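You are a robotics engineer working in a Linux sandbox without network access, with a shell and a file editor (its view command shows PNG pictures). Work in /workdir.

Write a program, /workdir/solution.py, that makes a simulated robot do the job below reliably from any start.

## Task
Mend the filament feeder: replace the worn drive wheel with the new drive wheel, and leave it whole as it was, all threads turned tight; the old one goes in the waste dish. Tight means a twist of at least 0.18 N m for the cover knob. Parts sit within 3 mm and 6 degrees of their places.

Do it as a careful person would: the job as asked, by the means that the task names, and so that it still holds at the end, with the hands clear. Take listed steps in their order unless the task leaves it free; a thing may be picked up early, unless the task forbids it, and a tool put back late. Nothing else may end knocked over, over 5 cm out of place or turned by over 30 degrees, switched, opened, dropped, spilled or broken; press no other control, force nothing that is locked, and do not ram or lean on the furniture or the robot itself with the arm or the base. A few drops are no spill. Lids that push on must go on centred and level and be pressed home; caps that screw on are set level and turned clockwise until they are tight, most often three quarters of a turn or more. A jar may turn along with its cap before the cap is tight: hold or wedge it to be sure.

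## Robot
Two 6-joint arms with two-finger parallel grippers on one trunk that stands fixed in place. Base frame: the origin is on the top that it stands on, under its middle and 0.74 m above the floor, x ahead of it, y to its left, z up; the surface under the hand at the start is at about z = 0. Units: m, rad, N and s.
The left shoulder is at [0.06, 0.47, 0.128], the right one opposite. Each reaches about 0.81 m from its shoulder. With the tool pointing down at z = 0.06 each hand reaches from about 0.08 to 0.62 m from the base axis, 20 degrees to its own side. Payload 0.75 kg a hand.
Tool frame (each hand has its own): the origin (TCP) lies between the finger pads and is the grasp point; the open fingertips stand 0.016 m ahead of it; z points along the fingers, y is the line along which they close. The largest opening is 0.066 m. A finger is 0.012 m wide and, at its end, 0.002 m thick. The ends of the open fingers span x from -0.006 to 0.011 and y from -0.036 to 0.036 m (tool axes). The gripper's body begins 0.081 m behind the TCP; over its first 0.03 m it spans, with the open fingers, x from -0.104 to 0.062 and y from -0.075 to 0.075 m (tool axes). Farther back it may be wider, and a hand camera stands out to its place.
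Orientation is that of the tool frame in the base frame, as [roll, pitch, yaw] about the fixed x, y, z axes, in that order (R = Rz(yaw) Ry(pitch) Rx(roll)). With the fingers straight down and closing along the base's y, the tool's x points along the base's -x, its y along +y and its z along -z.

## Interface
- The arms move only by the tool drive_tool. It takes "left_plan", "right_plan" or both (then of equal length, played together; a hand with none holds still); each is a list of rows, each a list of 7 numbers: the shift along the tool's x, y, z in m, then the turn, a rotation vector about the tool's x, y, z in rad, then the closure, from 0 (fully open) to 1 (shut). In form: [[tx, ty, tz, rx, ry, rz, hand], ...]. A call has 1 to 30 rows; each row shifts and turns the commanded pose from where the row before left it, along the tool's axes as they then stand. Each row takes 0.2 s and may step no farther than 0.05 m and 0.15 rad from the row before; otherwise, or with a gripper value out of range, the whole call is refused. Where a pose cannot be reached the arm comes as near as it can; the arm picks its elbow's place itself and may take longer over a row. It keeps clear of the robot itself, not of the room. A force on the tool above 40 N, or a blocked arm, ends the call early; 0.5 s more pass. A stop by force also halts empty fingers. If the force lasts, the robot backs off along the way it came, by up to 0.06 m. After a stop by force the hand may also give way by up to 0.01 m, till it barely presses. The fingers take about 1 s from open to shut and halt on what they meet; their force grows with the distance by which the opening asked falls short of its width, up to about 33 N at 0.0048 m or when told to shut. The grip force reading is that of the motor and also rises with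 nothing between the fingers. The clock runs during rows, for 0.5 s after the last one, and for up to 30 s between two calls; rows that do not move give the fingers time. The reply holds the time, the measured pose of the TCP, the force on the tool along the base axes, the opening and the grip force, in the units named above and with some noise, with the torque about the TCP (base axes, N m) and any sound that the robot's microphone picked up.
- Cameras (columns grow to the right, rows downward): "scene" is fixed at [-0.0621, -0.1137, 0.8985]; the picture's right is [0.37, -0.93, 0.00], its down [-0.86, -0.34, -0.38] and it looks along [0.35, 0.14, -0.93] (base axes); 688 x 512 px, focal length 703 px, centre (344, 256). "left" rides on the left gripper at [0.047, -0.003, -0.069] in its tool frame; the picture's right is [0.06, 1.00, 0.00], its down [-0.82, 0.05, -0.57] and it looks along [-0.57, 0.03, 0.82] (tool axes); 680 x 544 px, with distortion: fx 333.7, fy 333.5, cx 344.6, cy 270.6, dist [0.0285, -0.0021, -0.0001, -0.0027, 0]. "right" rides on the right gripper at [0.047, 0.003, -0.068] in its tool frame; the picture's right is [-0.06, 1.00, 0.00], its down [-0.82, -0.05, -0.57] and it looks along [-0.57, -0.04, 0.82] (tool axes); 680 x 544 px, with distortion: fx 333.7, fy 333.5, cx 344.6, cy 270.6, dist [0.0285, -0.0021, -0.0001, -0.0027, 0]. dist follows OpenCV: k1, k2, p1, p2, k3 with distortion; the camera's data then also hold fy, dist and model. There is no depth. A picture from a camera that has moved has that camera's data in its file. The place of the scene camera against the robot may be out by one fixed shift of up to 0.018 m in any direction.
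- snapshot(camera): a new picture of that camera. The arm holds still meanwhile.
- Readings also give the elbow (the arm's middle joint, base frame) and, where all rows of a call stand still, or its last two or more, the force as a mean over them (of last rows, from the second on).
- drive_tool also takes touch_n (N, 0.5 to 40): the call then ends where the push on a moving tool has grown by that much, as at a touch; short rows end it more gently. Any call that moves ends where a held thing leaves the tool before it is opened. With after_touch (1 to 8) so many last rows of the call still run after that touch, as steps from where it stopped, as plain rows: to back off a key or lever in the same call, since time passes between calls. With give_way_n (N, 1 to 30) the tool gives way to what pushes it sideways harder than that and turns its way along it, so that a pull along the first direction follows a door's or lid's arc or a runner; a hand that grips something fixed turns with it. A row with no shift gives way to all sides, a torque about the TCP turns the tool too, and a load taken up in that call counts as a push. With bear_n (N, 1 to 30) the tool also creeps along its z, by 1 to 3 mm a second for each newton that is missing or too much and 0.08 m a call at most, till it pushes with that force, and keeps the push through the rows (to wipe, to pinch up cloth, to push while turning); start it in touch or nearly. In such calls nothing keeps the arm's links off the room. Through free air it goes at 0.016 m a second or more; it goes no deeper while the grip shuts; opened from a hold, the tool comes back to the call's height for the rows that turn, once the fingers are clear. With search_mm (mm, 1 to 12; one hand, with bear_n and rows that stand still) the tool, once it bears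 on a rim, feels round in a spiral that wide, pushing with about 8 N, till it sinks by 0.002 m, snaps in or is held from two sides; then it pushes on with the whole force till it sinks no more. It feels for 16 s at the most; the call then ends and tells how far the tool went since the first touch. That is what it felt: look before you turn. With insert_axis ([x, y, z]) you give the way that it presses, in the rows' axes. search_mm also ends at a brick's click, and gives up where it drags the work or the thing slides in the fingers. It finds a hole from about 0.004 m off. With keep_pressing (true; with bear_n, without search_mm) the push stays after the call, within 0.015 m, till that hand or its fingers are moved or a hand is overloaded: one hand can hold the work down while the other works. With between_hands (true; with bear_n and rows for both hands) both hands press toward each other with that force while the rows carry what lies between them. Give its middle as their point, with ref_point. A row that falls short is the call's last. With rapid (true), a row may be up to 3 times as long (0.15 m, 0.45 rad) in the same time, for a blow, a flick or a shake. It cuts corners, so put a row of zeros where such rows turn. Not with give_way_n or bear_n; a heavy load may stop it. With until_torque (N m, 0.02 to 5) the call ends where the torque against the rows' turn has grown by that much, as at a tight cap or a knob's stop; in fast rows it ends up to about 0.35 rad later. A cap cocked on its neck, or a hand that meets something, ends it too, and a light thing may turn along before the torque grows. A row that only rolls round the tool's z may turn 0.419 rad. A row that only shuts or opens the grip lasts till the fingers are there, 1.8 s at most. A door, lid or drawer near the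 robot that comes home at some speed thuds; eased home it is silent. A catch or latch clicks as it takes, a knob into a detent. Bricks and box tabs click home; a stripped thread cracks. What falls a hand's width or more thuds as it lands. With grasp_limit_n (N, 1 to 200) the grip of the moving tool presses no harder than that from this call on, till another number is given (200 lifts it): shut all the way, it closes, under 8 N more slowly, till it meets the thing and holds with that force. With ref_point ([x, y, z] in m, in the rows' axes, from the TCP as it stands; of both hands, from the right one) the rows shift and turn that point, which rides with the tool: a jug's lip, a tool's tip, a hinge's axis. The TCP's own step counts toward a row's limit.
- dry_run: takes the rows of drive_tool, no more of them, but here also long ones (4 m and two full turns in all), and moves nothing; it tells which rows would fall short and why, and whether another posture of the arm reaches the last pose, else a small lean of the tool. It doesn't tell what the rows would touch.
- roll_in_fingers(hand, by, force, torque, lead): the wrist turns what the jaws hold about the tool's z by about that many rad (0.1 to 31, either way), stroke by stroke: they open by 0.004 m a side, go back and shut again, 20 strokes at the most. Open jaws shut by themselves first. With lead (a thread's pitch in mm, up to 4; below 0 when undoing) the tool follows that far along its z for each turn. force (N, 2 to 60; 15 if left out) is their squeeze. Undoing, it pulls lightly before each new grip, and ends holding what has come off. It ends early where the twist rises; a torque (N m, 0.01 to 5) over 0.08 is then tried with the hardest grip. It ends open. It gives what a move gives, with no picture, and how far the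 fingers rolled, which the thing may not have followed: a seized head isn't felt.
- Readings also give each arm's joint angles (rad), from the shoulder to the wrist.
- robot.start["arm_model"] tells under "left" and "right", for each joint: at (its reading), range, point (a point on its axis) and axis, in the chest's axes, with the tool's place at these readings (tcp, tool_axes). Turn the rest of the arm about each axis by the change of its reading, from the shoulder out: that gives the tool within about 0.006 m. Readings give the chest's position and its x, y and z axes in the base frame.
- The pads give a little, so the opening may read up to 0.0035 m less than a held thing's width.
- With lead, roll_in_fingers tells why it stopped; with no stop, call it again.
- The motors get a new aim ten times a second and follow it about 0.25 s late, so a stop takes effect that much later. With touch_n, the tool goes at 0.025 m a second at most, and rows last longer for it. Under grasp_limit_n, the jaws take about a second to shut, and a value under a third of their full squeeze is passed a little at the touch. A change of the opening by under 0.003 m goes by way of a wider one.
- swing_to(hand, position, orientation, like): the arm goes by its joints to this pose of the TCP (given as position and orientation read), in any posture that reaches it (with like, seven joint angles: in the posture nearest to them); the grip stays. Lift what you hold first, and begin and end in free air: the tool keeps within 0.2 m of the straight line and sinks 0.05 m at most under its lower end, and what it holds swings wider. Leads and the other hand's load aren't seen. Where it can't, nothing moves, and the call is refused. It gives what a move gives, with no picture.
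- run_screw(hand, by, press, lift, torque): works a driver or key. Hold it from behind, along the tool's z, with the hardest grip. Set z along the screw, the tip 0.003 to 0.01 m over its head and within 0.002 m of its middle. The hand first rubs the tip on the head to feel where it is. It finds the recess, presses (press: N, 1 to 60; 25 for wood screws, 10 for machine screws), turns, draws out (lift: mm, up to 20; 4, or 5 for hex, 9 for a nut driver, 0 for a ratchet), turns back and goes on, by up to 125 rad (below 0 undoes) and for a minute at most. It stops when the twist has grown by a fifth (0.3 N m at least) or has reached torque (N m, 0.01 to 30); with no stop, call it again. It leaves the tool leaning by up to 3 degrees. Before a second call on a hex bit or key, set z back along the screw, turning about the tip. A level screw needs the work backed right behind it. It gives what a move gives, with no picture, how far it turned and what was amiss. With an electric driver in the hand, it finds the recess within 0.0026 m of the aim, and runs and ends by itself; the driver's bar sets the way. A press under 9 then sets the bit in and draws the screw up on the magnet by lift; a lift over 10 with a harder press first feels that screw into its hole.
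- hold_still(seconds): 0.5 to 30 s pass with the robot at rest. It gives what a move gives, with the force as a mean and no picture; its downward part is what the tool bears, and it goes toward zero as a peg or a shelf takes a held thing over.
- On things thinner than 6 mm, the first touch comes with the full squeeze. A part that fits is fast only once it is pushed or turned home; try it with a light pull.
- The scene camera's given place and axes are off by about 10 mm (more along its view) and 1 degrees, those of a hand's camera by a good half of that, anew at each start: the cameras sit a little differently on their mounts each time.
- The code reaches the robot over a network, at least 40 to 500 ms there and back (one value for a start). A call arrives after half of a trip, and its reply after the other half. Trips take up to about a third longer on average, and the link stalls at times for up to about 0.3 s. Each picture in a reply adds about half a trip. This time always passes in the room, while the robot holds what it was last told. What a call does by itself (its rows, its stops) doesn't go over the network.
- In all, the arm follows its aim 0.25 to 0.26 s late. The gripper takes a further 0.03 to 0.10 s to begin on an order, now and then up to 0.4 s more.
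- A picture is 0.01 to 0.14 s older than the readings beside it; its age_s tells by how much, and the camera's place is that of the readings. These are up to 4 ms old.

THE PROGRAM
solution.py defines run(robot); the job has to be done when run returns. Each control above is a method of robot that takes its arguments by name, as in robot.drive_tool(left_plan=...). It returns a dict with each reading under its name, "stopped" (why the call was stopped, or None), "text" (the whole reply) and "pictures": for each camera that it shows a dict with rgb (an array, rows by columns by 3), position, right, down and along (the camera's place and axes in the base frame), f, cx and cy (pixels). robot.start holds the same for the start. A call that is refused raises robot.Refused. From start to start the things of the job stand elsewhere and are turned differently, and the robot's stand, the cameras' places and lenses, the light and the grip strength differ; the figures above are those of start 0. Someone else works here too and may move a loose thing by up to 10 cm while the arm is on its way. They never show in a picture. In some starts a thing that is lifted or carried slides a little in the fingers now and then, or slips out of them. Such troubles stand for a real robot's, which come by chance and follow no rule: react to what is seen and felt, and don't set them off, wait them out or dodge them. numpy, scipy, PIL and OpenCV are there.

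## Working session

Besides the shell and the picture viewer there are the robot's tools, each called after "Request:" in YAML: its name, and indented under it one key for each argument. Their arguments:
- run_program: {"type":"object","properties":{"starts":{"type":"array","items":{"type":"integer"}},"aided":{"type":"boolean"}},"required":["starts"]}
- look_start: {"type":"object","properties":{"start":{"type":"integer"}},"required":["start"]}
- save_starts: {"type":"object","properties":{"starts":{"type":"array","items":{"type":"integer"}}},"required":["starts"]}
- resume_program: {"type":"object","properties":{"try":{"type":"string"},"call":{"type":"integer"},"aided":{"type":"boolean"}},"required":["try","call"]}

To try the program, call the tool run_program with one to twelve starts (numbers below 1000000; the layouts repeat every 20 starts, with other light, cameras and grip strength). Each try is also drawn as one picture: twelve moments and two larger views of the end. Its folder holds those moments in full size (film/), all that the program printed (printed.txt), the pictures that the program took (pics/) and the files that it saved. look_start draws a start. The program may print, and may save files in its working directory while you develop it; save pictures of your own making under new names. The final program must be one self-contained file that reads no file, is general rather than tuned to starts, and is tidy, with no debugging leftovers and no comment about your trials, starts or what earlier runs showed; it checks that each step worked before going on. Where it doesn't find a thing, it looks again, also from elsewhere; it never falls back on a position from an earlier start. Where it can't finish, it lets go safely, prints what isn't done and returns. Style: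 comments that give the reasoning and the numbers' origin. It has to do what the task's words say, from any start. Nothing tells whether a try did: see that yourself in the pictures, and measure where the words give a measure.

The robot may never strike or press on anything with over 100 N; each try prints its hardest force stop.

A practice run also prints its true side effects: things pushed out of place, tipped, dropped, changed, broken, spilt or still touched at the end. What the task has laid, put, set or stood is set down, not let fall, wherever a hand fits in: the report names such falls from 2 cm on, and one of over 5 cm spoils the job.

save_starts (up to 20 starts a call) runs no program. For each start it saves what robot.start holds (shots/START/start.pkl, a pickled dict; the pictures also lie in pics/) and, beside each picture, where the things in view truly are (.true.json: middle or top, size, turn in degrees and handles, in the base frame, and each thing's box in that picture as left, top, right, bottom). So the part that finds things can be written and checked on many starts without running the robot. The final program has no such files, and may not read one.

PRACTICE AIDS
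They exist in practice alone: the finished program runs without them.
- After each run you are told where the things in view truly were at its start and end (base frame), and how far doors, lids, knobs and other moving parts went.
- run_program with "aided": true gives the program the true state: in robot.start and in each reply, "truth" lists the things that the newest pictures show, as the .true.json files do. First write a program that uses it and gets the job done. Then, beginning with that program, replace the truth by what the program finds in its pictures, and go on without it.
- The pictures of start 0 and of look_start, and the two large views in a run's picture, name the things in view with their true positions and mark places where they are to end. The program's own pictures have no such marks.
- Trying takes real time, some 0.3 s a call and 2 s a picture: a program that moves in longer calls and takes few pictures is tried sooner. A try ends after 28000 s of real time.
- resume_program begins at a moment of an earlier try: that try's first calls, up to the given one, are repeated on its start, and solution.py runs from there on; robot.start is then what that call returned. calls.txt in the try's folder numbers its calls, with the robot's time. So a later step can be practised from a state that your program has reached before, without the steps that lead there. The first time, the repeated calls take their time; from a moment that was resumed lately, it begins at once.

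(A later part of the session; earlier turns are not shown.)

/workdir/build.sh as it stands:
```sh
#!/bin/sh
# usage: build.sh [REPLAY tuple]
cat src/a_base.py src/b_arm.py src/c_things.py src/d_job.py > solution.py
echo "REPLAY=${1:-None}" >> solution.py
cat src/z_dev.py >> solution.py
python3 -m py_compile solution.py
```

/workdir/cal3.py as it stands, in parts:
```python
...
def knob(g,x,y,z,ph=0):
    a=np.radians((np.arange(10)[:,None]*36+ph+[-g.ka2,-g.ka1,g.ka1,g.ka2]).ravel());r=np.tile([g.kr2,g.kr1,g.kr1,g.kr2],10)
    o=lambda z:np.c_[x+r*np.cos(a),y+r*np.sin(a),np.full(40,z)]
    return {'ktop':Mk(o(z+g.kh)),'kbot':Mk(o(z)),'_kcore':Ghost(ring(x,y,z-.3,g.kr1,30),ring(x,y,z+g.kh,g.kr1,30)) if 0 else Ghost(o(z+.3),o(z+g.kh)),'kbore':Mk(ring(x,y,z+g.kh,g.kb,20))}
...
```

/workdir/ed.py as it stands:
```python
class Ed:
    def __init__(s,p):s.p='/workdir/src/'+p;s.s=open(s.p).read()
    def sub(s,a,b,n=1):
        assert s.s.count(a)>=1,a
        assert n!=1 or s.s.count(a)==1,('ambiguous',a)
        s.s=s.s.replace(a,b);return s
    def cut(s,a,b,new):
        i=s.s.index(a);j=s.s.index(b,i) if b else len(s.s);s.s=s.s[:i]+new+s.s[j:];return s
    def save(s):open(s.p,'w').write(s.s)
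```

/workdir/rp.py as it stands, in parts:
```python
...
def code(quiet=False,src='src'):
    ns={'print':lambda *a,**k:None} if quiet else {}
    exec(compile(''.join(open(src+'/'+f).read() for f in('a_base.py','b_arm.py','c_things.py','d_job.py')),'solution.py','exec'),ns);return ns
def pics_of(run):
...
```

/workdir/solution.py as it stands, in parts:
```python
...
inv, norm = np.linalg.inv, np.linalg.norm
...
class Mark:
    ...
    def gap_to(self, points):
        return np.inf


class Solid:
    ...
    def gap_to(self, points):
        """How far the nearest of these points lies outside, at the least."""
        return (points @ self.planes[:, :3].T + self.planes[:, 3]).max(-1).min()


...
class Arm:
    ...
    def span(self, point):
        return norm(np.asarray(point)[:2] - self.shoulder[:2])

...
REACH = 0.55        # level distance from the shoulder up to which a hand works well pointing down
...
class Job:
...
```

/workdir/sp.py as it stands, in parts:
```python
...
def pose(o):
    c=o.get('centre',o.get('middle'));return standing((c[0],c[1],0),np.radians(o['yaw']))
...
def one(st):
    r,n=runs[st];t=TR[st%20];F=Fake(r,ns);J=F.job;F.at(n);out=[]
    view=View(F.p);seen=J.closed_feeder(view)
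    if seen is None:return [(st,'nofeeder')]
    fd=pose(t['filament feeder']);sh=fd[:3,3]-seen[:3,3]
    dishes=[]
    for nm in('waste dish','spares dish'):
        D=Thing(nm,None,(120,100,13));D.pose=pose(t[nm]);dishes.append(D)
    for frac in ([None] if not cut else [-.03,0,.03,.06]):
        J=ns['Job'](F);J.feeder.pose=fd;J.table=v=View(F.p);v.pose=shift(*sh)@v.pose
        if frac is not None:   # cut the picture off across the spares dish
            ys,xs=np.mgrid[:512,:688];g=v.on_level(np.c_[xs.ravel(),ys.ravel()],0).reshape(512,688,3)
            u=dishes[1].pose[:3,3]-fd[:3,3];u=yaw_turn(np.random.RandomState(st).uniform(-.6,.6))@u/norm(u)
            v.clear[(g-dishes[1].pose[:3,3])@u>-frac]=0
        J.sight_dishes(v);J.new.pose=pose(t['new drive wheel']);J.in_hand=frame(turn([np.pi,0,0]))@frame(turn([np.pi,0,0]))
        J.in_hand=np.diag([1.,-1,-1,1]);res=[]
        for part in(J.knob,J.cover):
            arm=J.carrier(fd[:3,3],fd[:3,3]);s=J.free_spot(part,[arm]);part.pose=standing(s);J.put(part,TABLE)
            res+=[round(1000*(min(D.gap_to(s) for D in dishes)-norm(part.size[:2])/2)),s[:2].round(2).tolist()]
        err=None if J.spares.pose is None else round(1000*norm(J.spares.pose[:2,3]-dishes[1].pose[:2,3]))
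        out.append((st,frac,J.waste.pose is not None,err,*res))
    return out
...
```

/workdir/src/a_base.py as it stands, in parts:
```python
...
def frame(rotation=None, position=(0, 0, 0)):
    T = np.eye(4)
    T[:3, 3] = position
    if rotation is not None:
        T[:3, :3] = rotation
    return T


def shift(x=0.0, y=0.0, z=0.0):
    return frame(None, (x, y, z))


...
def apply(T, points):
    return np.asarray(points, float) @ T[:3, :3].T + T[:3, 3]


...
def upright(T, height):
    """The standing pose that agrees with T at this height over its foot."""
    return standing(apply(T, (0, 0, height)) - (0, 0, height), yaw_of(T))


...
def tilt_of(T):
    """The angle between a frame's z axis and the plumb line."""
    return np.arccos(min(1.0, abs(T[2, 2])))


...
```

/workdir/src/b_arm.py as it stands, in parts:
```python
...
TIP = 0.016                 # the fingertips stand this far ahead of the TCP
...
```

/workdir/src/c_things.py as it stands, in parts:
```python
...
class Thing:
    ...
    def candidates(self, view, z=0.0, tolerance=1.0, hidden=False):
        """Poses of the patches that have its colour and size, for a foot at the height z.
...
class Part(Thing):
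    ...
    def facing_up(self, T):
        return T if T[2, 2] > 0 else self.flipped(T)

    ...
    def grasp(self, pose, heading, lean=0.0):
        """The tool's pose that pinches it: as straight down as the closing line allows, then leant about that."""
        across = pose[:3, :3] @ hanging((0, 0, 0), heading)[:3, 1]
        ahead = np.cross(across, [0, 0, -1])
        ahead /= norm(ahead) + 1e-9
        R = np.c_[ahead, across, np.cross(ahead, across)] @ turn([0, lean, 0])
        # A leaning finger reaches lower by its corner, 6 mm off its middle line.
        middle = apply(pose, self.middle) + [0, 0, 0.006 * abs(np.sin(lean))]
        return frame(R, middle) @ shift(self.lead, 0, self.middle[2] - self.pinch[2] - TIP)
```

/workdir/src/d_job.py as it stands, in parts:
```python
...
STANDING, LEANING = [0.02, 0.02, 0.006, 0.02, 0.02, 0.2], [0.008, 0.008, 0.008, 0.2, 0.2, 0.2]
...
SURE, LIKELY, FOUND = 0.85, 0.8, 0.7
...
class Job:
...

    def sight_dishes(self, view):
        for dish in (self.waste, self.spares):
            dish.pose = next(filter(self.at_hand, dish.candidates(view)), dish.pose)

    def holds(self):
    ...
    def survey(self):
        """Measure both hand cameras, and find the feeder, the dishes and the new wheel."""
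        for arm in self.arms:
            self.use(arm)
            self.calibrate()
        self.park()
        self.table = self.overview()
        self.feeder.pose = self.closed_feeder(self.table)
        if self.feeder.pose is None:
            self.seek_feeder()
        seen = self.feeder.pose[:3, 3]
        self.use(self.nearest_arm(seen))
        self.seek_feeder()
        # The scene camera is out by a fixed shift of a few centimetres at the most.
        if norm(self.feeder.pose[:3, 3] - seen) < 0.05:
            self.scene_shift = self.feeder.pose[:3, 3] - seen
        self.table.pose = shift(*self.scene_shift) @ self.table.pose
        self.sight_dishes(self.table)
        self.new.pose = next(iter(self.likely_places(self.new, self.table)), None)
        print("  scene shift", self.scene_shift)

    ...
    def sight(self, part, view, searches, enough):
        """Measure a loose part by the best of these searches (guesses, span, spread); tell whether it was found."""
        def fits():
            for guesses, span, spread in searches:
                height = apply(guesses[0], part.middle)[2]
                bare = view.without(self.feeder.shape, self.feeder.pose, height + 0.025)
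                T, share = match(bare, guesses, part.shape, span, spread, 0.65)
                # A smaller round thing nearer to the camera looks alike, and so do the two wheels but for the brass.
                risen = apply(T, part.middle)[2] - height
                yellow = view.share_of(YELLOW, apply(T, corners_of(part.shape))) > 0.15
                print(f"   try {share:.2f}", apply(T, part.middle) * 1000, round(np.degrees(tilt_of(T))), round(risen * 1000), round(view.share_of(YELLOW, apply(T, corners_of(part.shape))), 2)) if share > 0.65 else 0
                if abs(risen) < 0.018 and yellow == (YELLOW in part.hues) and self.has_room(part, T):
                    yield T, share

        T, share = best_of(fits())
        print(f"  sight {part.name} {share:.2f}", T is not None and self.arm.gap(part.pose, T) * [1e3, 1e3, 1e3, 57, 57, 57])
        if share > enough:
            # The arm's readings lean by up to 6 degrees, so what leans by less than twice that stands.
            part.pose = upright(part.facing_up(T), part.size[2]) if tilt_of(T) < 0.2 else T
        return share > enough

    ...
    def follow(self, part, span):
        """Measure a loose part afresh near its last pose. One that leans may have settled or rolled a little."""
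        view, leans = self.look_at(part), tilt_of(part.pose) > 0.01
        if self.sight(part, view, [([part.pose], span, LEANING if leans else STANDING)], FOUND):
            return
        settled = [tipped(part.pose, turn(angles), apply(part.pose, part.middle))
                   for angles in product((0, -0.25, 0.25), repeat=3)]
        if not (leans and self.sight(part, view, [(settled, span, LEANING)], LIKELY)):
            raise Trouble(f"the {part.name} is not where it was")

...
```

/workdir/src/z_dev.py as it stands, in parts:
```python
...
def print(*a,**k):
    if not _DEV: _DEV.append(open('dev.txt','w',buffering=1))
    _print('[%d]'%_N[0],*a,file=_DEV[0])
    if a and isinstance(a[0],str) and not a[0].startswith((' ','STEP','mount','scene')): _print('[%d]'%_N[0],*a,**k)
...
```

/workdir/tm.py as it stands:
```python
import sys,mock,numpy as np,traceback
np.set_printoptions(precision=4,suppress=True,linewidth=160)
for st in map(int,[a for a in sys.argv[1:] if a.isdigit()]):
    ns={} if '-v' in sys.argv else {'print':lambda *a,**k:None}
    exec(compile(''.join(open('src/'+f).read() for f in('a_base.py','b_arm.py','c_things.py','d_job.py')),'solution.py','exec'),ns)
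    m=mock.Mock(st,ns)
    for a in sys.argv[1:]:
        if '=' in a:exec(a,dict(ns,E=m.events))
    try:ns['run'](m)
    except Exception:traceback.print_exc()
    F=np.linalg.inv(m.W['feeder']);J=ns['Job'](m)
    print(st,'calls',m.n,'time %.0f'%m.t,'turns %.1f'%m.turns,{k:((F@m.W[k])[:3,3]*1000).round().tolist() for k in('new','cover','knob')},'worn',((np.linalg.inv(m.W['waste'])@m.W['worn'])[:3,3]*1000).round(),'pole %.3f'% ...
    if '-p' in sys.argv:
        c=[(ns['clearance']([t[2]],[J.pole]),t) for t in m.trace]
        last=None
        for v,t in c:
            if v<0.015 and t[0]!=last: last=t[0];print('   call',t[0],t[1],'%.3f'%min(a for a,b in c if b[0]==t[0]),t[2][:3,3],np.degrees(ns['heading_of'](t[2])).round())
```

```bash
cd /workdir; cat > /tmp/e.py <<'EOF'
import sys; sys.path.insert(0,'/workdir')
from ed import Ed
e=Ed('d_job.py')
e.sub('''    def sight_dishes(self, view):
        for dish in (self.waste, self.spares):
            dish.pose = next(filter(self.at_hand, dish.candidates(view)), dish.pose)
''','''    def sight_dishes(self, view, tolerance=1.0):
        for dish in (self.waste, self.spares):
            dish.pose = next(filter(self.at_hand, dish.candidates(view, 0.0, tolerance)), dish.pose)
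''')
e.sub('''        self.sight_dishes(self.table)
''','''        self.sight_dishes(self.table, 8)    # if the picture's border cuts one off, a corner of it will do for now
''')
e.sub('''            # The arm's readings lean by up to 6 degrees, so what leans by less than twice that stands.
            part.pose = upright(part.facing_up(T), part.size[2]) if tilt_of(T) < 0.2 else T
''','''            # The arm's readings lean by up to 6 degrees, so what leans by less than twice that stands,
            # unless it is so long that one end is then 8 mm higher, as on a dish's rim.
            stands = tilt_of(T) < min(0.2, 0.008 / part.size[0])
            part.pose = upright(part.facing_up(T), part.size[2]) if stands else T
''')
e.sub('''        """Measure a loose part afresh near its last pose. One that leans may have settled or rolled a little."""''',
'''        """Measure a loose part afresh near its last pose. It may have tipped, settled or rolled a little."""''')
e.sub('''        if not (leans and self.sight(part, view, [(settled, span, LEANING)], LIKELY)):''','''        if not self.sight(part, view, [(settled, span, LEANING)], LIKELY):''')
e.save()
e=Ed('c_things.py')
e.sub('''        middle = apply(pose, self.middle) + [0, 0, 0.006 * abs(np.sin(lean))]
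        return frame(R, middle) @ shift(self.lead, 0, self.middle[2] - self.pinch[2] - TIP)
''','''        middle = apply(pose, self.middle) + [0, 0, 0.006 * abs(np.sin(lean))]
        along = np.cross(self.facing_up(pose)[:3, 2], across)
        return frame(R, middle + self.lead * along) @ shift(z=self.middle[2] - self.pinch[2] - TIP)
''')
e.save()
EOF
python3 /tmp/e.py
sed -i 's/J.sight_dishes(v);J.new/(J.sight_dishes(v,8) if src=="src" else J.sight_dishes(v));J.new/' sp.py
time python3 rp1.py 2>&1 | grep -v '^   try' | cut -c1-220
```

```text
{3: '004_left.png', 8: '010_right.png', 11: '014_scene.png', 14: '018_left.png', 21: '027_left.png', 221: '257_right.png', 225: '262_right.png', 227: '264_right.png', 229: '266_right.png', 235: '272_right.png', 237: '274
left 0.9555555555555556
right 0.9666666666666667
spares None waste [ 0.19  -0.278  0.   ]
  feeder True 0.83 [-1.3   -5.645  1.794 -0.889  2.592  1.775]
  feeder wide 0.83 [-1.3   -5.645  1.794 -0.889  2.592  1.775]
[ 0.     0.    -0.002  0.047  0.008  0.   ] [ 0.146  0.018 -0.   ]
  feeder True 0.85 [ 0.198 -0.913  0.935  0.27  -0.363 -0.23 ]
[ 0.     0.    -0.003  0.04   0.004  0.   ] [ 0.145  0.016 -0.   ]
  sight cover 0.85 [ 1.644 -7.731 -0.741 -0.82   1.172  1.321]
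  sight cover 0.85 [ 1.644 -7.731 -0.741 -0.82   1.172  1.321]
visit 260 True
>> 260 [109.163 155.56   15.256] tilt [0. 0.] yaw 23.0 hand [112.082 157.891 143.327] 2.0
   grip [180. -30.] spares True
  sight cover 1.00 [ 5.186 -4.239  3.408 -1.213  0.822  0.521]
>> 264 [114.471 151.495  18.662] tilt [0. 0.] yaw 24.0 hand [126.282 166.265  66.054] 30.0
  sight cover 1.00 [-0.517  0.026 -0.3   -1.429  0.727  0.131]
>> 266 [114.057 151.722  18.358] tilt [0. 0.] yaw 24.0 hand [123.645 154.589  51.113] 30.0
  sight cover 1.00 [-0.038  0.153  0.114 -1.649  0.69   0.082]
>> 268 [114.117 152.107  18.469] tilt [0. 0.] yaw 24.0 hand [117.061 152.852  42.23 ] 30.0
  sight cover 0.85 [-12.764  12.742  -1.66   -1.234   2.675  -0.04 ]
  sight cover 1.00 [-13.585  12.475  -3.818  -4.349   8.643   0.127]
visit 277 True
>> 277 [101.138 164.888  14.6  ] tilt [8.641 4.361] yaw 24.0 hand [114.879 151.588 152.999] 1.0
   grip [ 0. 15.] spares True
  sight cover 0.99 [ 2.106  5.986 -2.5    2.609 -0.964  0.451]
>> 283 [103.182 170.701  12.089] tilt [7.659 1.833] yaw 25.0 hand [ 82.591 156.748  65.218] 30.0
  sight cover 0.97 [ 0.512 -0.694  0.281  0.307  0.412  0.164]
>> 285 [103.724 169.989  12.359] tilt [8.064 1.55 ] yaw 25.0 hand [ 93.554 165.882  43.049] 30.0
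  sight cover 0.72 [ 1.877 -3.709 -1.632  1.848 -8.749 -0.961]
  sight cover 1.00 [-0.314 -4.541  1.86  -1.295 -0.211 -0.935]
visit 290 True
>> 290 [103.385 165.522  14.238] tilt [7.89  2.707] yaw 24.0 hand [102.153 172.106 155.89 ] 1.0
   grip [180. -30.] spares True
  sight cover 0.99 [ 0.088  5.13  -2.248  1.108 -0.075  0.776]
>> 296 [103.477 170.588  11.978] tilt [7.785 1.712] yaw 25.0 hand [ 85.991 157.989  65.835] 30.0
  sight cover 0.65 [-0.403 -6.131  1.027  1.285 -6.973  0.507]
  sight cover 0.92 [-1.102 -5.68   3.004 -0.74   1.304 -0.955]
visit 301 True
>> 301 [102.453 164.942  14.969] tilt [9.114 2.306] yaw 24.0 hand [103.52  167.783 152.035] 0.0
   grip [180. -30.] spares True
  sight cover 0.99 [ 0.924  5.481 -2.866  0.615 -1.424  0.965]
>> 307 [103.291 170.397  12.12 ] tilt [7.664 1.836] yaw 25.0 hand [ 84.145 156.385  67.258] 30.0
  sight cover 0.86 [-1.125 -4.622  4.473  0.512 -5.068 -0.783]
visit 312 True
>> 312 [101.986 165.817  16.645] tilt [0. 0.] yaw 24.0 hand [103.098 166.708 152.277] 1.0
   grip [180. -15.] spares True
  sight cover 0.68 [ 0.475  4.908 -7.367 -0.13   1.192  0.083]
  sight cover 0.99 [ 0.614  4.713 -4.49  -1.548  7.756  0.804]
>> 318 [103.151 170.647  12.088] tilt [7.76  1.606] yaw 25.0 hand [ 82.403 157.305  67.898] 30.0
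  sight cover 0.72 [ 2.137 -4.369 -0.775  1.971 -8.693 -0.92 ]
  sight cover 1.00 [-0.16  -5.369  2.638 -1.277  0.149 -0.7  ]
visit 323 True
>> 323 [102.993 165.355  14.739] tilt [7.935 2.781] yaw 24.0 hand [102.34  165.647 152.79 ] 1.0
   grip [180. -30.] spares True
  sight cover 0.98 [ 0.254  4.949 -2.816  1.102 -0.091  0.739]
>> 329 [103.249 170.239  11.912] tilt [7.815 1.787] yaw 25.0 hand [ 86.297 157.789  66.179] 30.0
real	0m15.882s
user	0m15.176s
sys	0m0.964s
```

```bash
cd /workdir; sleep 1; time python3 sp.py src; time python3 sp.py src cut; python3 sp.py old/src_14 cut | head -3
```

```text
141 137 waste unknown 0 spares unknown 1
room<0: 0 room<10: 0
(214, None, True, None, 75, [0.19, -0.14], 36, [0.4, -0.11])
(517, 'nofeeder')
(602, None, True, 16, 40, [0.3, -0.15], 41, [0.33, -0.25])
(604, None, True, 21, 140, [0.3, 0.03], 124, [0.25, -0.04])
(653, 'nofeeder')
(665, None, True, 50, 36, [0.29, 0.11], 39, [0.36, 0.19])
(679, 'nofeeder')
(688, None, True, 25, 81, [0.2, -0.14], 119, [0.28, -0.07])
(706, 'nofeeder')
(744, None, True, 25, 162, [0.29, -0.02], 102, [0.24, -0.02])
552 548 waste unknown 0 spares unknown 146
room<0: 0 room<10: 3
(517, 'nofeeder')
(653, 'nofeeder')
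(679, 'nofeeder')
(706, 'nofeeder')
552 548 waste unknown 0 spares unknown 482
room<0: 2 room<10: 22
(517, 'nofeeder')
real	0m24.878s
user	0m45.069s
sys	0m2.335s

real	1m37.671s
user	3m7.606s
sys	0m4.541s
```

```bash
cd /workdir; ./build.sh; (time python3 tm.py 3 19) 2>&1 | tail -12; cat > rim_test.py <<'EOF'

_free=Job.free_spot
def _f(self,part,arms):
    s=_free(self,part,arms)
    if part is self.cover and not hasattr(self,'rimmed') and self.spares.pose is not None:
        import os
        self.rimmed=True;rng=np.random.default_rng(int.from_bytes(os.urandom(4),'big'))
        c=[apply(self.spares.pose,(x,y,0)) for x in(-.075,-.06,0,.06,.075) for y in(-.065,-.05,0,.05,.065) if (x or y)]
        c=[p for p in c if self.feeder.gap_to(p)>.075 and norm(p)>.17 and max(a.span(p) for a in arms)<REACH and (self.new.pose is None or norm((p-self.new.pose[:3,3])[:2])>.062) and self.knob.gap_to(p)>.06]
        if c: s=c[rng.integers(len(c))]*[1,1,0]
        print('RIM',len(c),s,apply(inv(self.spares.pose),s))
    return s
Job.free_spot=_f
EOF
cat rim_test.py >> solution.py; python3 -m py_compile solution.py
```

```text
3 calls 451 time 650 turns 6.0 {'new': [-1.0, -0.0, 60.0], 'cover': [-0.0, 0.0, 78.0], 'knob': [0.0, -20.0, 86.0]} worn [ 3. -0.  4.] pole 0.019 []
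19 calls 480 time 693 turns 6.0 {'new': [0.0, 0.0, 60.0], 'cover': [0.0, -1.0, 78.0], 'knob': [-0.0, -20.0, 86.0]} worn [1. 2. 4.] pole 0.038 []

real	0m11.251s
user	0m11.293s
sys	0m0.140s
```

Request:
run_program:
  starts: [744,688,761,762,763,765,767,770]
  aided: true

```text
start 744: the program ran to its end; ended at 740 s after 332 calls; force stops 3, the hardest at 40 N; side effects: none; picture: runs/052_start744/film.png
truly, at the start (base frame, m): filament feeder middle [0.148, 0.016, 0.05], turned 72.0 degrees; new drive wheel middle [0.15, -0.103, 0.008], turned 180.0 degrees; feeder cover middle [0.149, 0.015, 0.082], turned 72.0 degrees; cover knob middle [0.167, 0.009, 0.092], turned 72.0 degrees; worn drive wheel middle [0.148, 0.016, 0.068], turned 72.0 degrees; waste top [0.199, -0.28, 0.004], turned 56.0 degrees; waste dish middle [0.199, -0.28, 0.011], turned 56.0 degrees; spares dish middle [0.144, 0.183, 0.007], turned 62.0 degrees
truly, at the end (base frame, m): filament feeder middle [0.156, 0.055, 0.057], turned -172.0 degrees; feeder cover middle [0.162, 0.057, 0.089], turned -172.0 degrees; cover knob middle [0.161, 0.076, 0.104], turned 27.0 degrees; worn drive wheel middle [0.159, 0.055, 0.075], turned -170.0 degrees; waste top [0.199, -0.28, 0.004], turned 56.0 degrees; waste dish middle [0.199, -0.28, 0.011], turned 56.0 degrees; green wiping cloth middle [0.244, -0.782, 0.023], its own corners [[0.283, -0.887, 0.002], [0.279, -0.799, 0.001], [0.179, -0.703, 0.001], [0.272, -0.828, 0.024]], 18% lying open; spares dish middle [0.144, 0.187, 0.007], turned 64.0 degrees
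[110] Trouble: the feeder is not where it was.
[112] Trouble: the left arm stopped: stopped in row 4 (left hand): the force on the tool passed its limit at 40 N (the readings are from after the stop); the commanded pose is now the measured one.
[124] Trouble: the left arm stopped: stopped in row 3 (left hand): the force on the tool passed its limit at 40 N (the readings are from after the stop); the commanded pose is now the measured one.
[129] Trouble: the left arm stopped: stopped in row 3 (left hand): the force on the tool passed its limit at 40 N (the readings are from after the stop); the commanded pose is now the measured one.
[130] Trouble: the left arm stopped: stopped in row 2 (left hand): the held thing left the tool; the commanded pose is now the measured one.
[173] Trouble: the knob was not found.
[208] Trouble: the knob was not found.
[239] Trouble: the knob was not found.
[269] Trouble: the knob was not found.
[300] Trouble: the knob was not found.
[331] Giving up: the knob was not found.
[332] Not done: the worn wheel is not in the waste dish; the new wheel is not on its seat; the knob is not on its seat; the knob has not been tightened.

start 688: the program ran to its end; ended at 982 s after 638 calls; force stops 0; side effects: none; picture: runs/052_start688/film.png
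truly, at the start (base frame, m): filament feeder middle [0.145, 0.0, 0.05], turned -54.0 degrees; new drive wheel middle [0.079, -0.213, 0.008], turned -143.0 degrees; feeder cover middle [0.144, 0.0, 0.082], turned -54.0 degrees; cover knob middle [0.128, -0.012, 0.092], turned -54.0 degrees; worn drive wheel middle [0.145, 0.0, 0.068], turned -54.0 degrees; waste top [0.141, 0.213, 0.004], turned -89.0 degrees; spares dish middle [0.212, -0.3, 0.007], turned -83.0 degrees; waste dish middle [0.141, 0.213, 0.011], turned -89.0 degrees
truly, at the end (base frame, m): filament feeder middle [0.144, 0.0, 0.05], turned -55.0 degrees; new drive wheel middle [0.144, 0.001, 0.068], turned -128.0 degrees; feeder cover middle [0.143, 0.0, 0.082], turned -55.0 degrees; cover knob middle [0.127, -0.011, 0.092], turned -32.0 degrees; worn drive wheel middle [0.14, 0.21, 0.012], turned -69.0 degrees; waste top [0.141, 0.212, 0.004], turned -89.0 degrees; spares dish middle [0.212, -0.3, 0.007], turned -83.0 degrees; waste dish middle [0.141, 0.212, 0.011], turned -89.0 degrees
[223] RIM 21 [ 0.16 -0.35  0.  ] [-0.06 -0.07  0.  ]
[238] Trouble: the cover is not where it was.
[289] Trouble: the right arm stopped: stopped in row 7 (right hand): the held thing left the tool; the commanded pose is now the measured one.
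[343] Trouble: the fingers missed the cover.
[389] Trouble: the right arm stopped: stopped in row 7 (right hand): the held thing left the tool; the commanded pose is now the measured one.
[638] Done.

start 761: the program ran to its end; ended at 772 s after 467 calls; force stops 0; side effects: none; picture: runs/052_start761/film.png
truly, at the start (base frame, m): filament feeder middle [0.211, -0.014, 0.05], turned 120.0 degrees; new drive wheel middle [0.227, 0.134, 0.008], turned 85.0 degrees; feeder cover middle [0.212, -0.013, 0.082], turned 120.0 degrees; cover knob middle [0.228, -0.004, 0.092], turned 120.0 degrees; worn drive wheel middle [0.211, -0.014, 0.068], turned 120.0 degrees; waste top [0.269, -0.185, 0.004], turned 72.0 degrees; spares dish middle [0.325, 0.2, 0.007], turned 67.0 degrees; waste dish middle [0.269, -0.185, 0.011], turned 72.0 degrees
truly, at the end (base frame, m): filament feeder middle [0.218, -0.014, 0.05], turned 124.0 degrees; new drive wheel middle [0.219, -0.014, 0.068], turned -81.0 degrees; feeder cover middle [0.22, -0.013, 0.082], turned 124.0 degrees; cover knob middle [0.235, -0.002, 0.092], turned 90.0 degrees; worn drive wheel middle [0.271, -0.183, 0.012], turned 81.0 degrees; waste top [0.269, -0.184, 0.004], turned 72.0 degrees; spares dish middle [0.325, 0.2, 0.007], turned 67.0 degrees; waste dish middle [0.269, -0.184, 0.011], turned 72.0 degrees
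[31] Trouble: the fingers missed the knob.
[187] RIM 0 [ 0.36 -0.06  0.  ] [-0.23 -0.13  0.  ]
[467] Done.

start 762: the program ran to its end; ended at 1750 s after 638 calls; force stops 0; side effects: none; picture: runs/052_start762/film.png
truly, at the start (base frame, m): filament feeder middle [0.209, -0.031, 0.05], turned 59.0 degrees; new drive wheel middle [0.064, 0.184, 0.008], turned 18.0 degrees; feeder cover middle [0.21, -0.031, 0.082], turned 59.0 degrees; cover knob middle [0.226, -0.042, 0.092], turned 59.0 degrees; worn drive wheel middle [0.209, -0.031, 0.068], turned 59.0 degrees; waste top [0.192, -0.23, 0.004], turned 87.0 degrees; waste dish middle [0.192, -0.23, 0.011], turned 87.0 degrees; spares dish middle [0.213, 0.242, 0.007], turned 97.0 degrees
truly, at the end (base frame, m): filament feeder middle [0.212, -0.032, 0.05], turned 59.0 degrees; new drive wheel middle [-0.125, 0.196, 0.008], turned 10.0 degrees; feeder cover middle [0.33, -0.253, 0.004], turned 60.0 degrees; cover knob middle [0.3, -0.152, 0.007], turned 170.0 degrees; worn drive wheel middle [0.194, -0.228, 0.012], turned -89.0 degrees; waste top [0.192, -0.23, 0.004], turned 87.0 degrees; spares dish middle [0.213, 0.242, 0.007], turned 97.0 degrees; waste dish middle [0.192, -0.23, 0.011], turned 87.0 degrees
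[176] RIM 0 [ 0.33 -0.25  0.  ] [-0.5  -0.06  0.  ]
[241] Trouble: the left arm stopped: stopped in row 7 (left hand): the held thing left the tool; the commanded pose is now the measured one.
[319] Trouble: the new wheel was not found.
[386] Trouble: the new wheel was not found.
[444] Trouble: the new wheel was not found.
[508] Trouble: the new wheel was not found.
[570] Trouble: the new wheel was not found.
[637] Giving up: the new wheel was not found.
[638] Not done: the new wheel is not on its seat; the cover is not on its seat; the knob is not on its seat; the knob has not been tightened.

start 763: the program ran to its end; ended at 691 s after 455 calls; force stops 0; side effects: none; picture: runs/052_start763/film.png
truly, at the start (base frame, m): filament feeder middle [0.167, -0.008, 0.05], turned 99.0 degrees; new drive wheel middle [0.274, 0.238, 0.008], turned -49.0 degrees; feeder cover middle [0.168, -0.008, 0.082], turned 99.0 degrees; cover knob middle [0.188, -0.005, 0.092], turned 99.0 degrees; worn drive wheel middle [0.167, -0.008, 0.068], turned 99.0 degrees; waste top [0.155, -0.229, 0.004], turned 75.0 degrees; spares dish middle [0.145, 0.211, 0.007], turned 107.0 degrees; waste dish middle [0.155, -0.229, 0.011], turned 75.0 degrees
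truly, at the end (base frame, m): filament feeder middle [0.171, -0.01, 0.05], turned 99.0 degrees; new drive wheel middle [0.171, -0.01, 0.068], turned 20.0 degrees; feeder cover middle [0.172, -0.009, 0.082], turned 99.0 degrees; cover knob middle [0.191, -0.007, 0.092], turned -130.0 degrees; worn drive wheel middle [0.16, -0.227, 0.012], turned 77.0 degrees; waste top [0.156, -0.225, 0.004], turned 75.0 degrees; waste dish middle [0.156, -0.225, 0.011], turned 75.0 degrees; spares dish middle [0.145, 0.211, 0.007], turned 107.0 degrees
[172] RIM 0 [ 0.32 -0.21  0.  ] [-0.46 -0.03  0.  ]
[455] Done.

start 765: the program ran to its end; ended at 628 s after 437 calls; force stops 0; side effects: none; picture: runs/052_start765/film.png
truly, at the start (base frame, m): filament feeder middle [0.173, 0.004, 0.05], turned -46.0 degrees; new drive wheel middle [0.289, 0.028, 0.008], turned -51.0 degrees; feeder cover middle [0.172, 0.003, 0.082], turned -46.0 degrees; cover knob middle [0.158, -0.01, 0.092], turned -46.0 degrees; worn drive wheel middle [0.173, 0.004, 0.068], turned -46.0 degrees; waste top [0.226, 0.223, 0.004], turned -111.0 degrees; waste dish middle [0.226, 0.223, 0.011], turned -111.0 degrees; spares dish middle [0.197, -0.247, 0.007], turned -53.0 degrees
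truly, at the end (base frame, m): filament feeder middle [0.17, 0.004, 0.05], turned -47.0 degrees; new drive wheel middle [0.17, 0.004, 0.068], turned 53.0 degrees; feeder cover middle [0.169, 0.003, 0.082], turned -47.0 degrees; cover knob middle [0.155, -0.01, 0.092], turned -147.0 degrees; worn drive wheel middle [0.228, 0.221, 0.012], turned -112.0 degrees; waste top [0.226, 0.223, 0.004], turned -111.0 degrees; cloth tray middle [0.388, 0.675, 0.013], turned -90.0 degrees; spares dish middle [0.197, -0.247, 0.007], turned -53.0 degrees; waste dish middle [0.226, 0.223, 0.011], turned -111.0 degrees; green wiping cloth middle [0.106, 0.682, 0.023], its own corners [[0.066, 0.787, 0.002], [0.071, 0.699, 0.001], [0.17, 0.603, 0.001], [0.078, 0.728, 0.024]], 18% lying open
[168] RIM 0 [0.35 0.17 0.  ] [ 0.24 -0.38  0.  ]
[437] Done.

start 767: the program ran to its end; ended at 674 s after 444 calls; force stops 0; side effects: none; picture: runs/052_start767/film.png
truly, at the start (base frame, m): filament feeder middle [0.214, -0.014, 0.05], turned 118.0 degrees; new drive wheel middle [0.226, 0.235, 0.008], turned -170.0 degrees; feeder cover middle [0.215, -0.014, 0.082], turned 118.0 degrees; cover knob middle [0.232, -0.005, 0.092], turned 118.0 degrees; waste top [0.227, -0.291, 0.004], turned 96.0 degrees; spares dish middle [0.303, 0.139, 0.007], turned 83.0 degrees; waste dish middle [0.227, -0.291, 0.011], turned 96.0 degrees
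truly, at the end (base frame, m): filament feeder middle [0.217, -0.015, 0.05], turned 119.0 degrees; new drive wheel middle [0.217, -0.015, 0.068], turned 98.0 degrees; feeder cover middle [0.218, -0.014, 0.082], turned 119.0 degrees; cover knob middle [0.235, -0.005, 0.092], turned 83.0 degrees; worn drive wheel middle [0.23, -0.287, 0.012], turned 96.0 degrees; waste top [0.23, -0.29, 0.004], turned 96.0 degrees; waste dish middle [0.23, -0.29, 0.011], turned 96.0 degrees; spares dish middle [0.303, 0.139, 0.007], turned 83.0 degrees; cloth tray middle [0.062, -0.775, 0.013], turned 90.0 degrees
[166] RIM 0 [ 0.14 -0.15  0.  ] [-0.31  0.12  0.  ]
[444] Done.

start 770: the program ran to its end; ended at 732 s after 493 calls; force stops 0; side effects: none; picture: runs/052_start770/film.png
truly, at the start (base frame, m): filament feeder middle [0.233, -0.06, 0.05], turned 49.0 degrees; new drive wheel middle [0.254, 0.157, 0.014], turned -22.0 degrees; feeder cover middle [0.233, -0.061, 0.082], turned 49.0 degrees; cover knob middle [0.248, -0.073, 0.092], turned 49.0 degrees; worn drive wheel middle [0.233, -0.06, 0.068], turned 49.0 degrees; waste top [0.252, -0.237, 0.004], turned 82.0 degrees; waste dish middle [0.252, -0.237, 0.011], turned 82.0 degrees; spares dish middle [0.226, 0.142, 0.007], turned 106.0 degrees
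truly, at the end (base frame, m): filament feeder middle [0.238, -0.06, 0.05], turned 53.0 degrees; new drive wheel middle [0.238, -0.06, 0.068], turned 96.0 degrees; feeder cover middle [0.239, -0.061, 0.082], turned 53.0 degrees; cover knob middle [0.254, -0.073, 0.092], turned 5.0 degrees; worn drive wheel middle [0.254, -0.242, 0.012], turned -103.0 degrees; waste top [0.253, -0.236, 0.004], turned 82.0 degrees; waste dish middle [0.253, -0.236, 0.011], turned 82.0 degrees; spares dish middle [0.226, 0.142, 0.007], turned 106.0 degrees
[163] RIM 0 [ 0.37 -0.13  0.  ] [-0.3  -0.07  0.  ]
[220] Trouble: the new wheel is not where it was.
[493] Done.
```

```bash
cd /workdir; grep -v '^\[[0-9]*\]    try' runs/052_start744/dev.txt | sed -n 1,260p | cut -c1-190 | awk -F'[][]' '$2>=60 && $2<=135'
```

```text
[61]   centred [ 0.39  0.24  2.   -0.27  0.04 -0.2 ]
[63]   pressed [2.0, -7.1, 11.9] 0.0251
[65]   released 2.3025607407404363 0.0382
[67]   feeder False 0.95 [ 0.39 -0.1  -0.16  0.07 -0.03 -0.  ]
[67]   seated knob 0.98 [-0.1  -0.19  2.71] [0.09 0.68] -0.6
[67]   centred [ 0.21  0.31  2.22 -0.37  0.04  1.28]
[69]   pressed [0.5, -1.8, 7.1] 0.0251
[71]   released 3.8221698575682526 0.0382
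[73]   feeder False 0.95 [ 0.02  0.25 -0.1   0.09 -0.03 -0.01]
[73]   seated knob 0.93 [-0.12 -0.21  3.29] [-0.01  0.65] -1.3
[75]   centred [ 0.63 -1.49  0.14 -0.97 -0.25  1.7 ]
[77]   pressed [1.8, -6.4, 14.7] 0.0251
[79]   released -4.06042786378516 0.0382
[82]   feeder False 0.92 [ 0.28 -0.19 -0.04  0.05 -0.07 -0.17]
[82]   seated knob 0.95 [ 0.04 -0.25  3.91] [-0.11  0.64] -2.0
[84]   centred [ 0.5  -0.43  1.45 -0.01 -0.32 -0.21]
[86]   pressed [1.4, -5.3, 12.5] 0.0251
[88]   released 1.5524382669249022 0.0391
[90]   feeder False 0.93 [-0.02  0.01 -0.68 -0.06 -0.01 -0.06]
[90]   seated knob 0.97 [-0.02 -0.34  4.68] [-0.04  0.57] 31.8
[91]   centred [-0.57  0.32 -2.14  0.41 -0.2  -0.45]
[93]   pressed [-0.2, 1.2, 3.5] 0.0252
[95]   released -1.8373705313694115 0.0382
[97]   feeder False 0.86 [ 0.43  0.06  0.62 -0.01 -0.02  0.15]
[97]   seated knob 0.96 [-0.39 -0.03  4.62] [-0.19  0.56] 30.3
[98]   centred [ 1.09 -0.29  0.4  -0.05 -0.27 -0.01]
[100]   pressed [1.4, -3.7, 7.5] 0.0251
[102]   released 1.1036972423831282 0.0382
[104]   feeder False 0.90 [ 0.4  -0.42  0.38 -0.06 -0.09 -0.32]
[104]   seated knob 0.97 [-0.06  0.08  4.99] [0.01 0.71] 29.7
[104]   centred [-0.69 -0.04  0.76 -0.23  0.07  0.86]
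[106]   width 0.0254
[106]   offset [0.05 0.06 4.99] [-0. -0.] 29.7
[107]   pulled [-0.3   2.1   1.3  10.24  2.69 -1.94] 0.0253 [-2.3, 9.2, -13.4]
[108]   in hand knob 0.92 [ 0.1   0.34  0.2  -1.26  1.29 -1.46]
[108]   feeder False 0.88 [ 0.26  1.97  0.4   0.06 -0.25  0.76]
[109]   pulled [-0.5   0.6   5.8   8.    2.49 -2.97] 0.0253 [-2.1, 7.7, -18.2]
[110]   in hand knob 0.94 [ 0.36  0.16  0.49 -0.75  3.31 -0.69]
[110]   feeder False 0.56 [ 1.38 -1.37  1.65  0.03 -0.02 -0.39]
[110]   feeder wide 0.56 [ 1.38 -1.37  1.65  0.03 -0.02 -0.39]
[110] Trouble: the feeder is not where it was.
[110]   offset [-1.41 -0.49  9.7 ] [-2.47  4.34] 30.8
[112]    > stopped in row 4 (left hand): the force on the tool passed its limit at 40 N (the readings are from after the stop); the commanded pose is now the measured one
[112] Trouble: the left arm stopped: stopped in row 4 (left hand): the force on the tool passed its limit at 40 N (the readings are from after the stop); the commanded pose is now the measur
[112]   offset [ 41.07 -22.36   7.75] [-5.5   2.62] 31.3
[115]   in hand knob 0.87 [ 0.33  0.31  0.79 -2.11  4.78 -0.98]
[115]   feeder True 0.28 [ 8.23 -4.33 -1.31  0.02 -1.66 -2.56]
[115]   feeder wide 0.38 [-15.53  -2.56   2.01  -2.77  -3.65 -14.53]
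[120]   in hand knob 0.86 [ 0.53  0.15  2.07 -0.46  2.23 -0.68]
[123]   in hand knob 0.86 [ 0.06  0.07  0.05 -0.35  0.53  0.22]
[124]    > stopped in row 3 (left hand): the force on the tool passed its limit at 40 N (the readings are from after the stop); the commanded pose is now the measured one
[124] Trouble: the left arm stopped: stopped in row 3 (left hand): the force on the tool passed its limit at 40 N (the readings are from after the stop); the commanded pose is now the measur
[124]   offset [-69.8  -32.74  16.25] [ -2.5  -13.85] -176.6
[127]   in hand knob 0.82 [-0.8  -1.27 -0.96  6.49 -3.13 -1.93]
[127]   feeder True 0.22 [-1.49 -3.7  -1.26  0.16 -1.8  -0.03]
[127]   feeder wide 0.36 [-23.41 -14.42  -5.83   0.89   0.65  15.7 ]
[129]    > stopped in row 3 (left hand): the force on the tool passed its limit at 40 N (the readings are from after the stop); the commanded pose is now the measured one
[129] Trouble: the left arm stopped: stopped in row 3 (left hand): the force on the tool passed its limit at 40 N (the readings are from after the stop); the commanded pose is now the measur
[129]   offset [30.88 27.6  17.86] [-11.19  -8.97] 100.9
[130]    > stopped in row 2 (left hand): the held thing left the tool; the commanded pose is now the measured one
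[130] Trouble: the left arm stopped: stopped in row 2 (left hand): the held thing left the tool; the commanded pose is now the measured one.
[131] STEP knob astray
[134]   feeder True 0.12 [ 2.48  4.13  8.58 -2.12  0.76 -3.84]
[134]   feeder wide 0.18 [ -8.55  25.95  -1.99  -0.43   2.39 -12.13]
[134]   sight knob 0.00 False
[134]   sight knob 0.00 False
```

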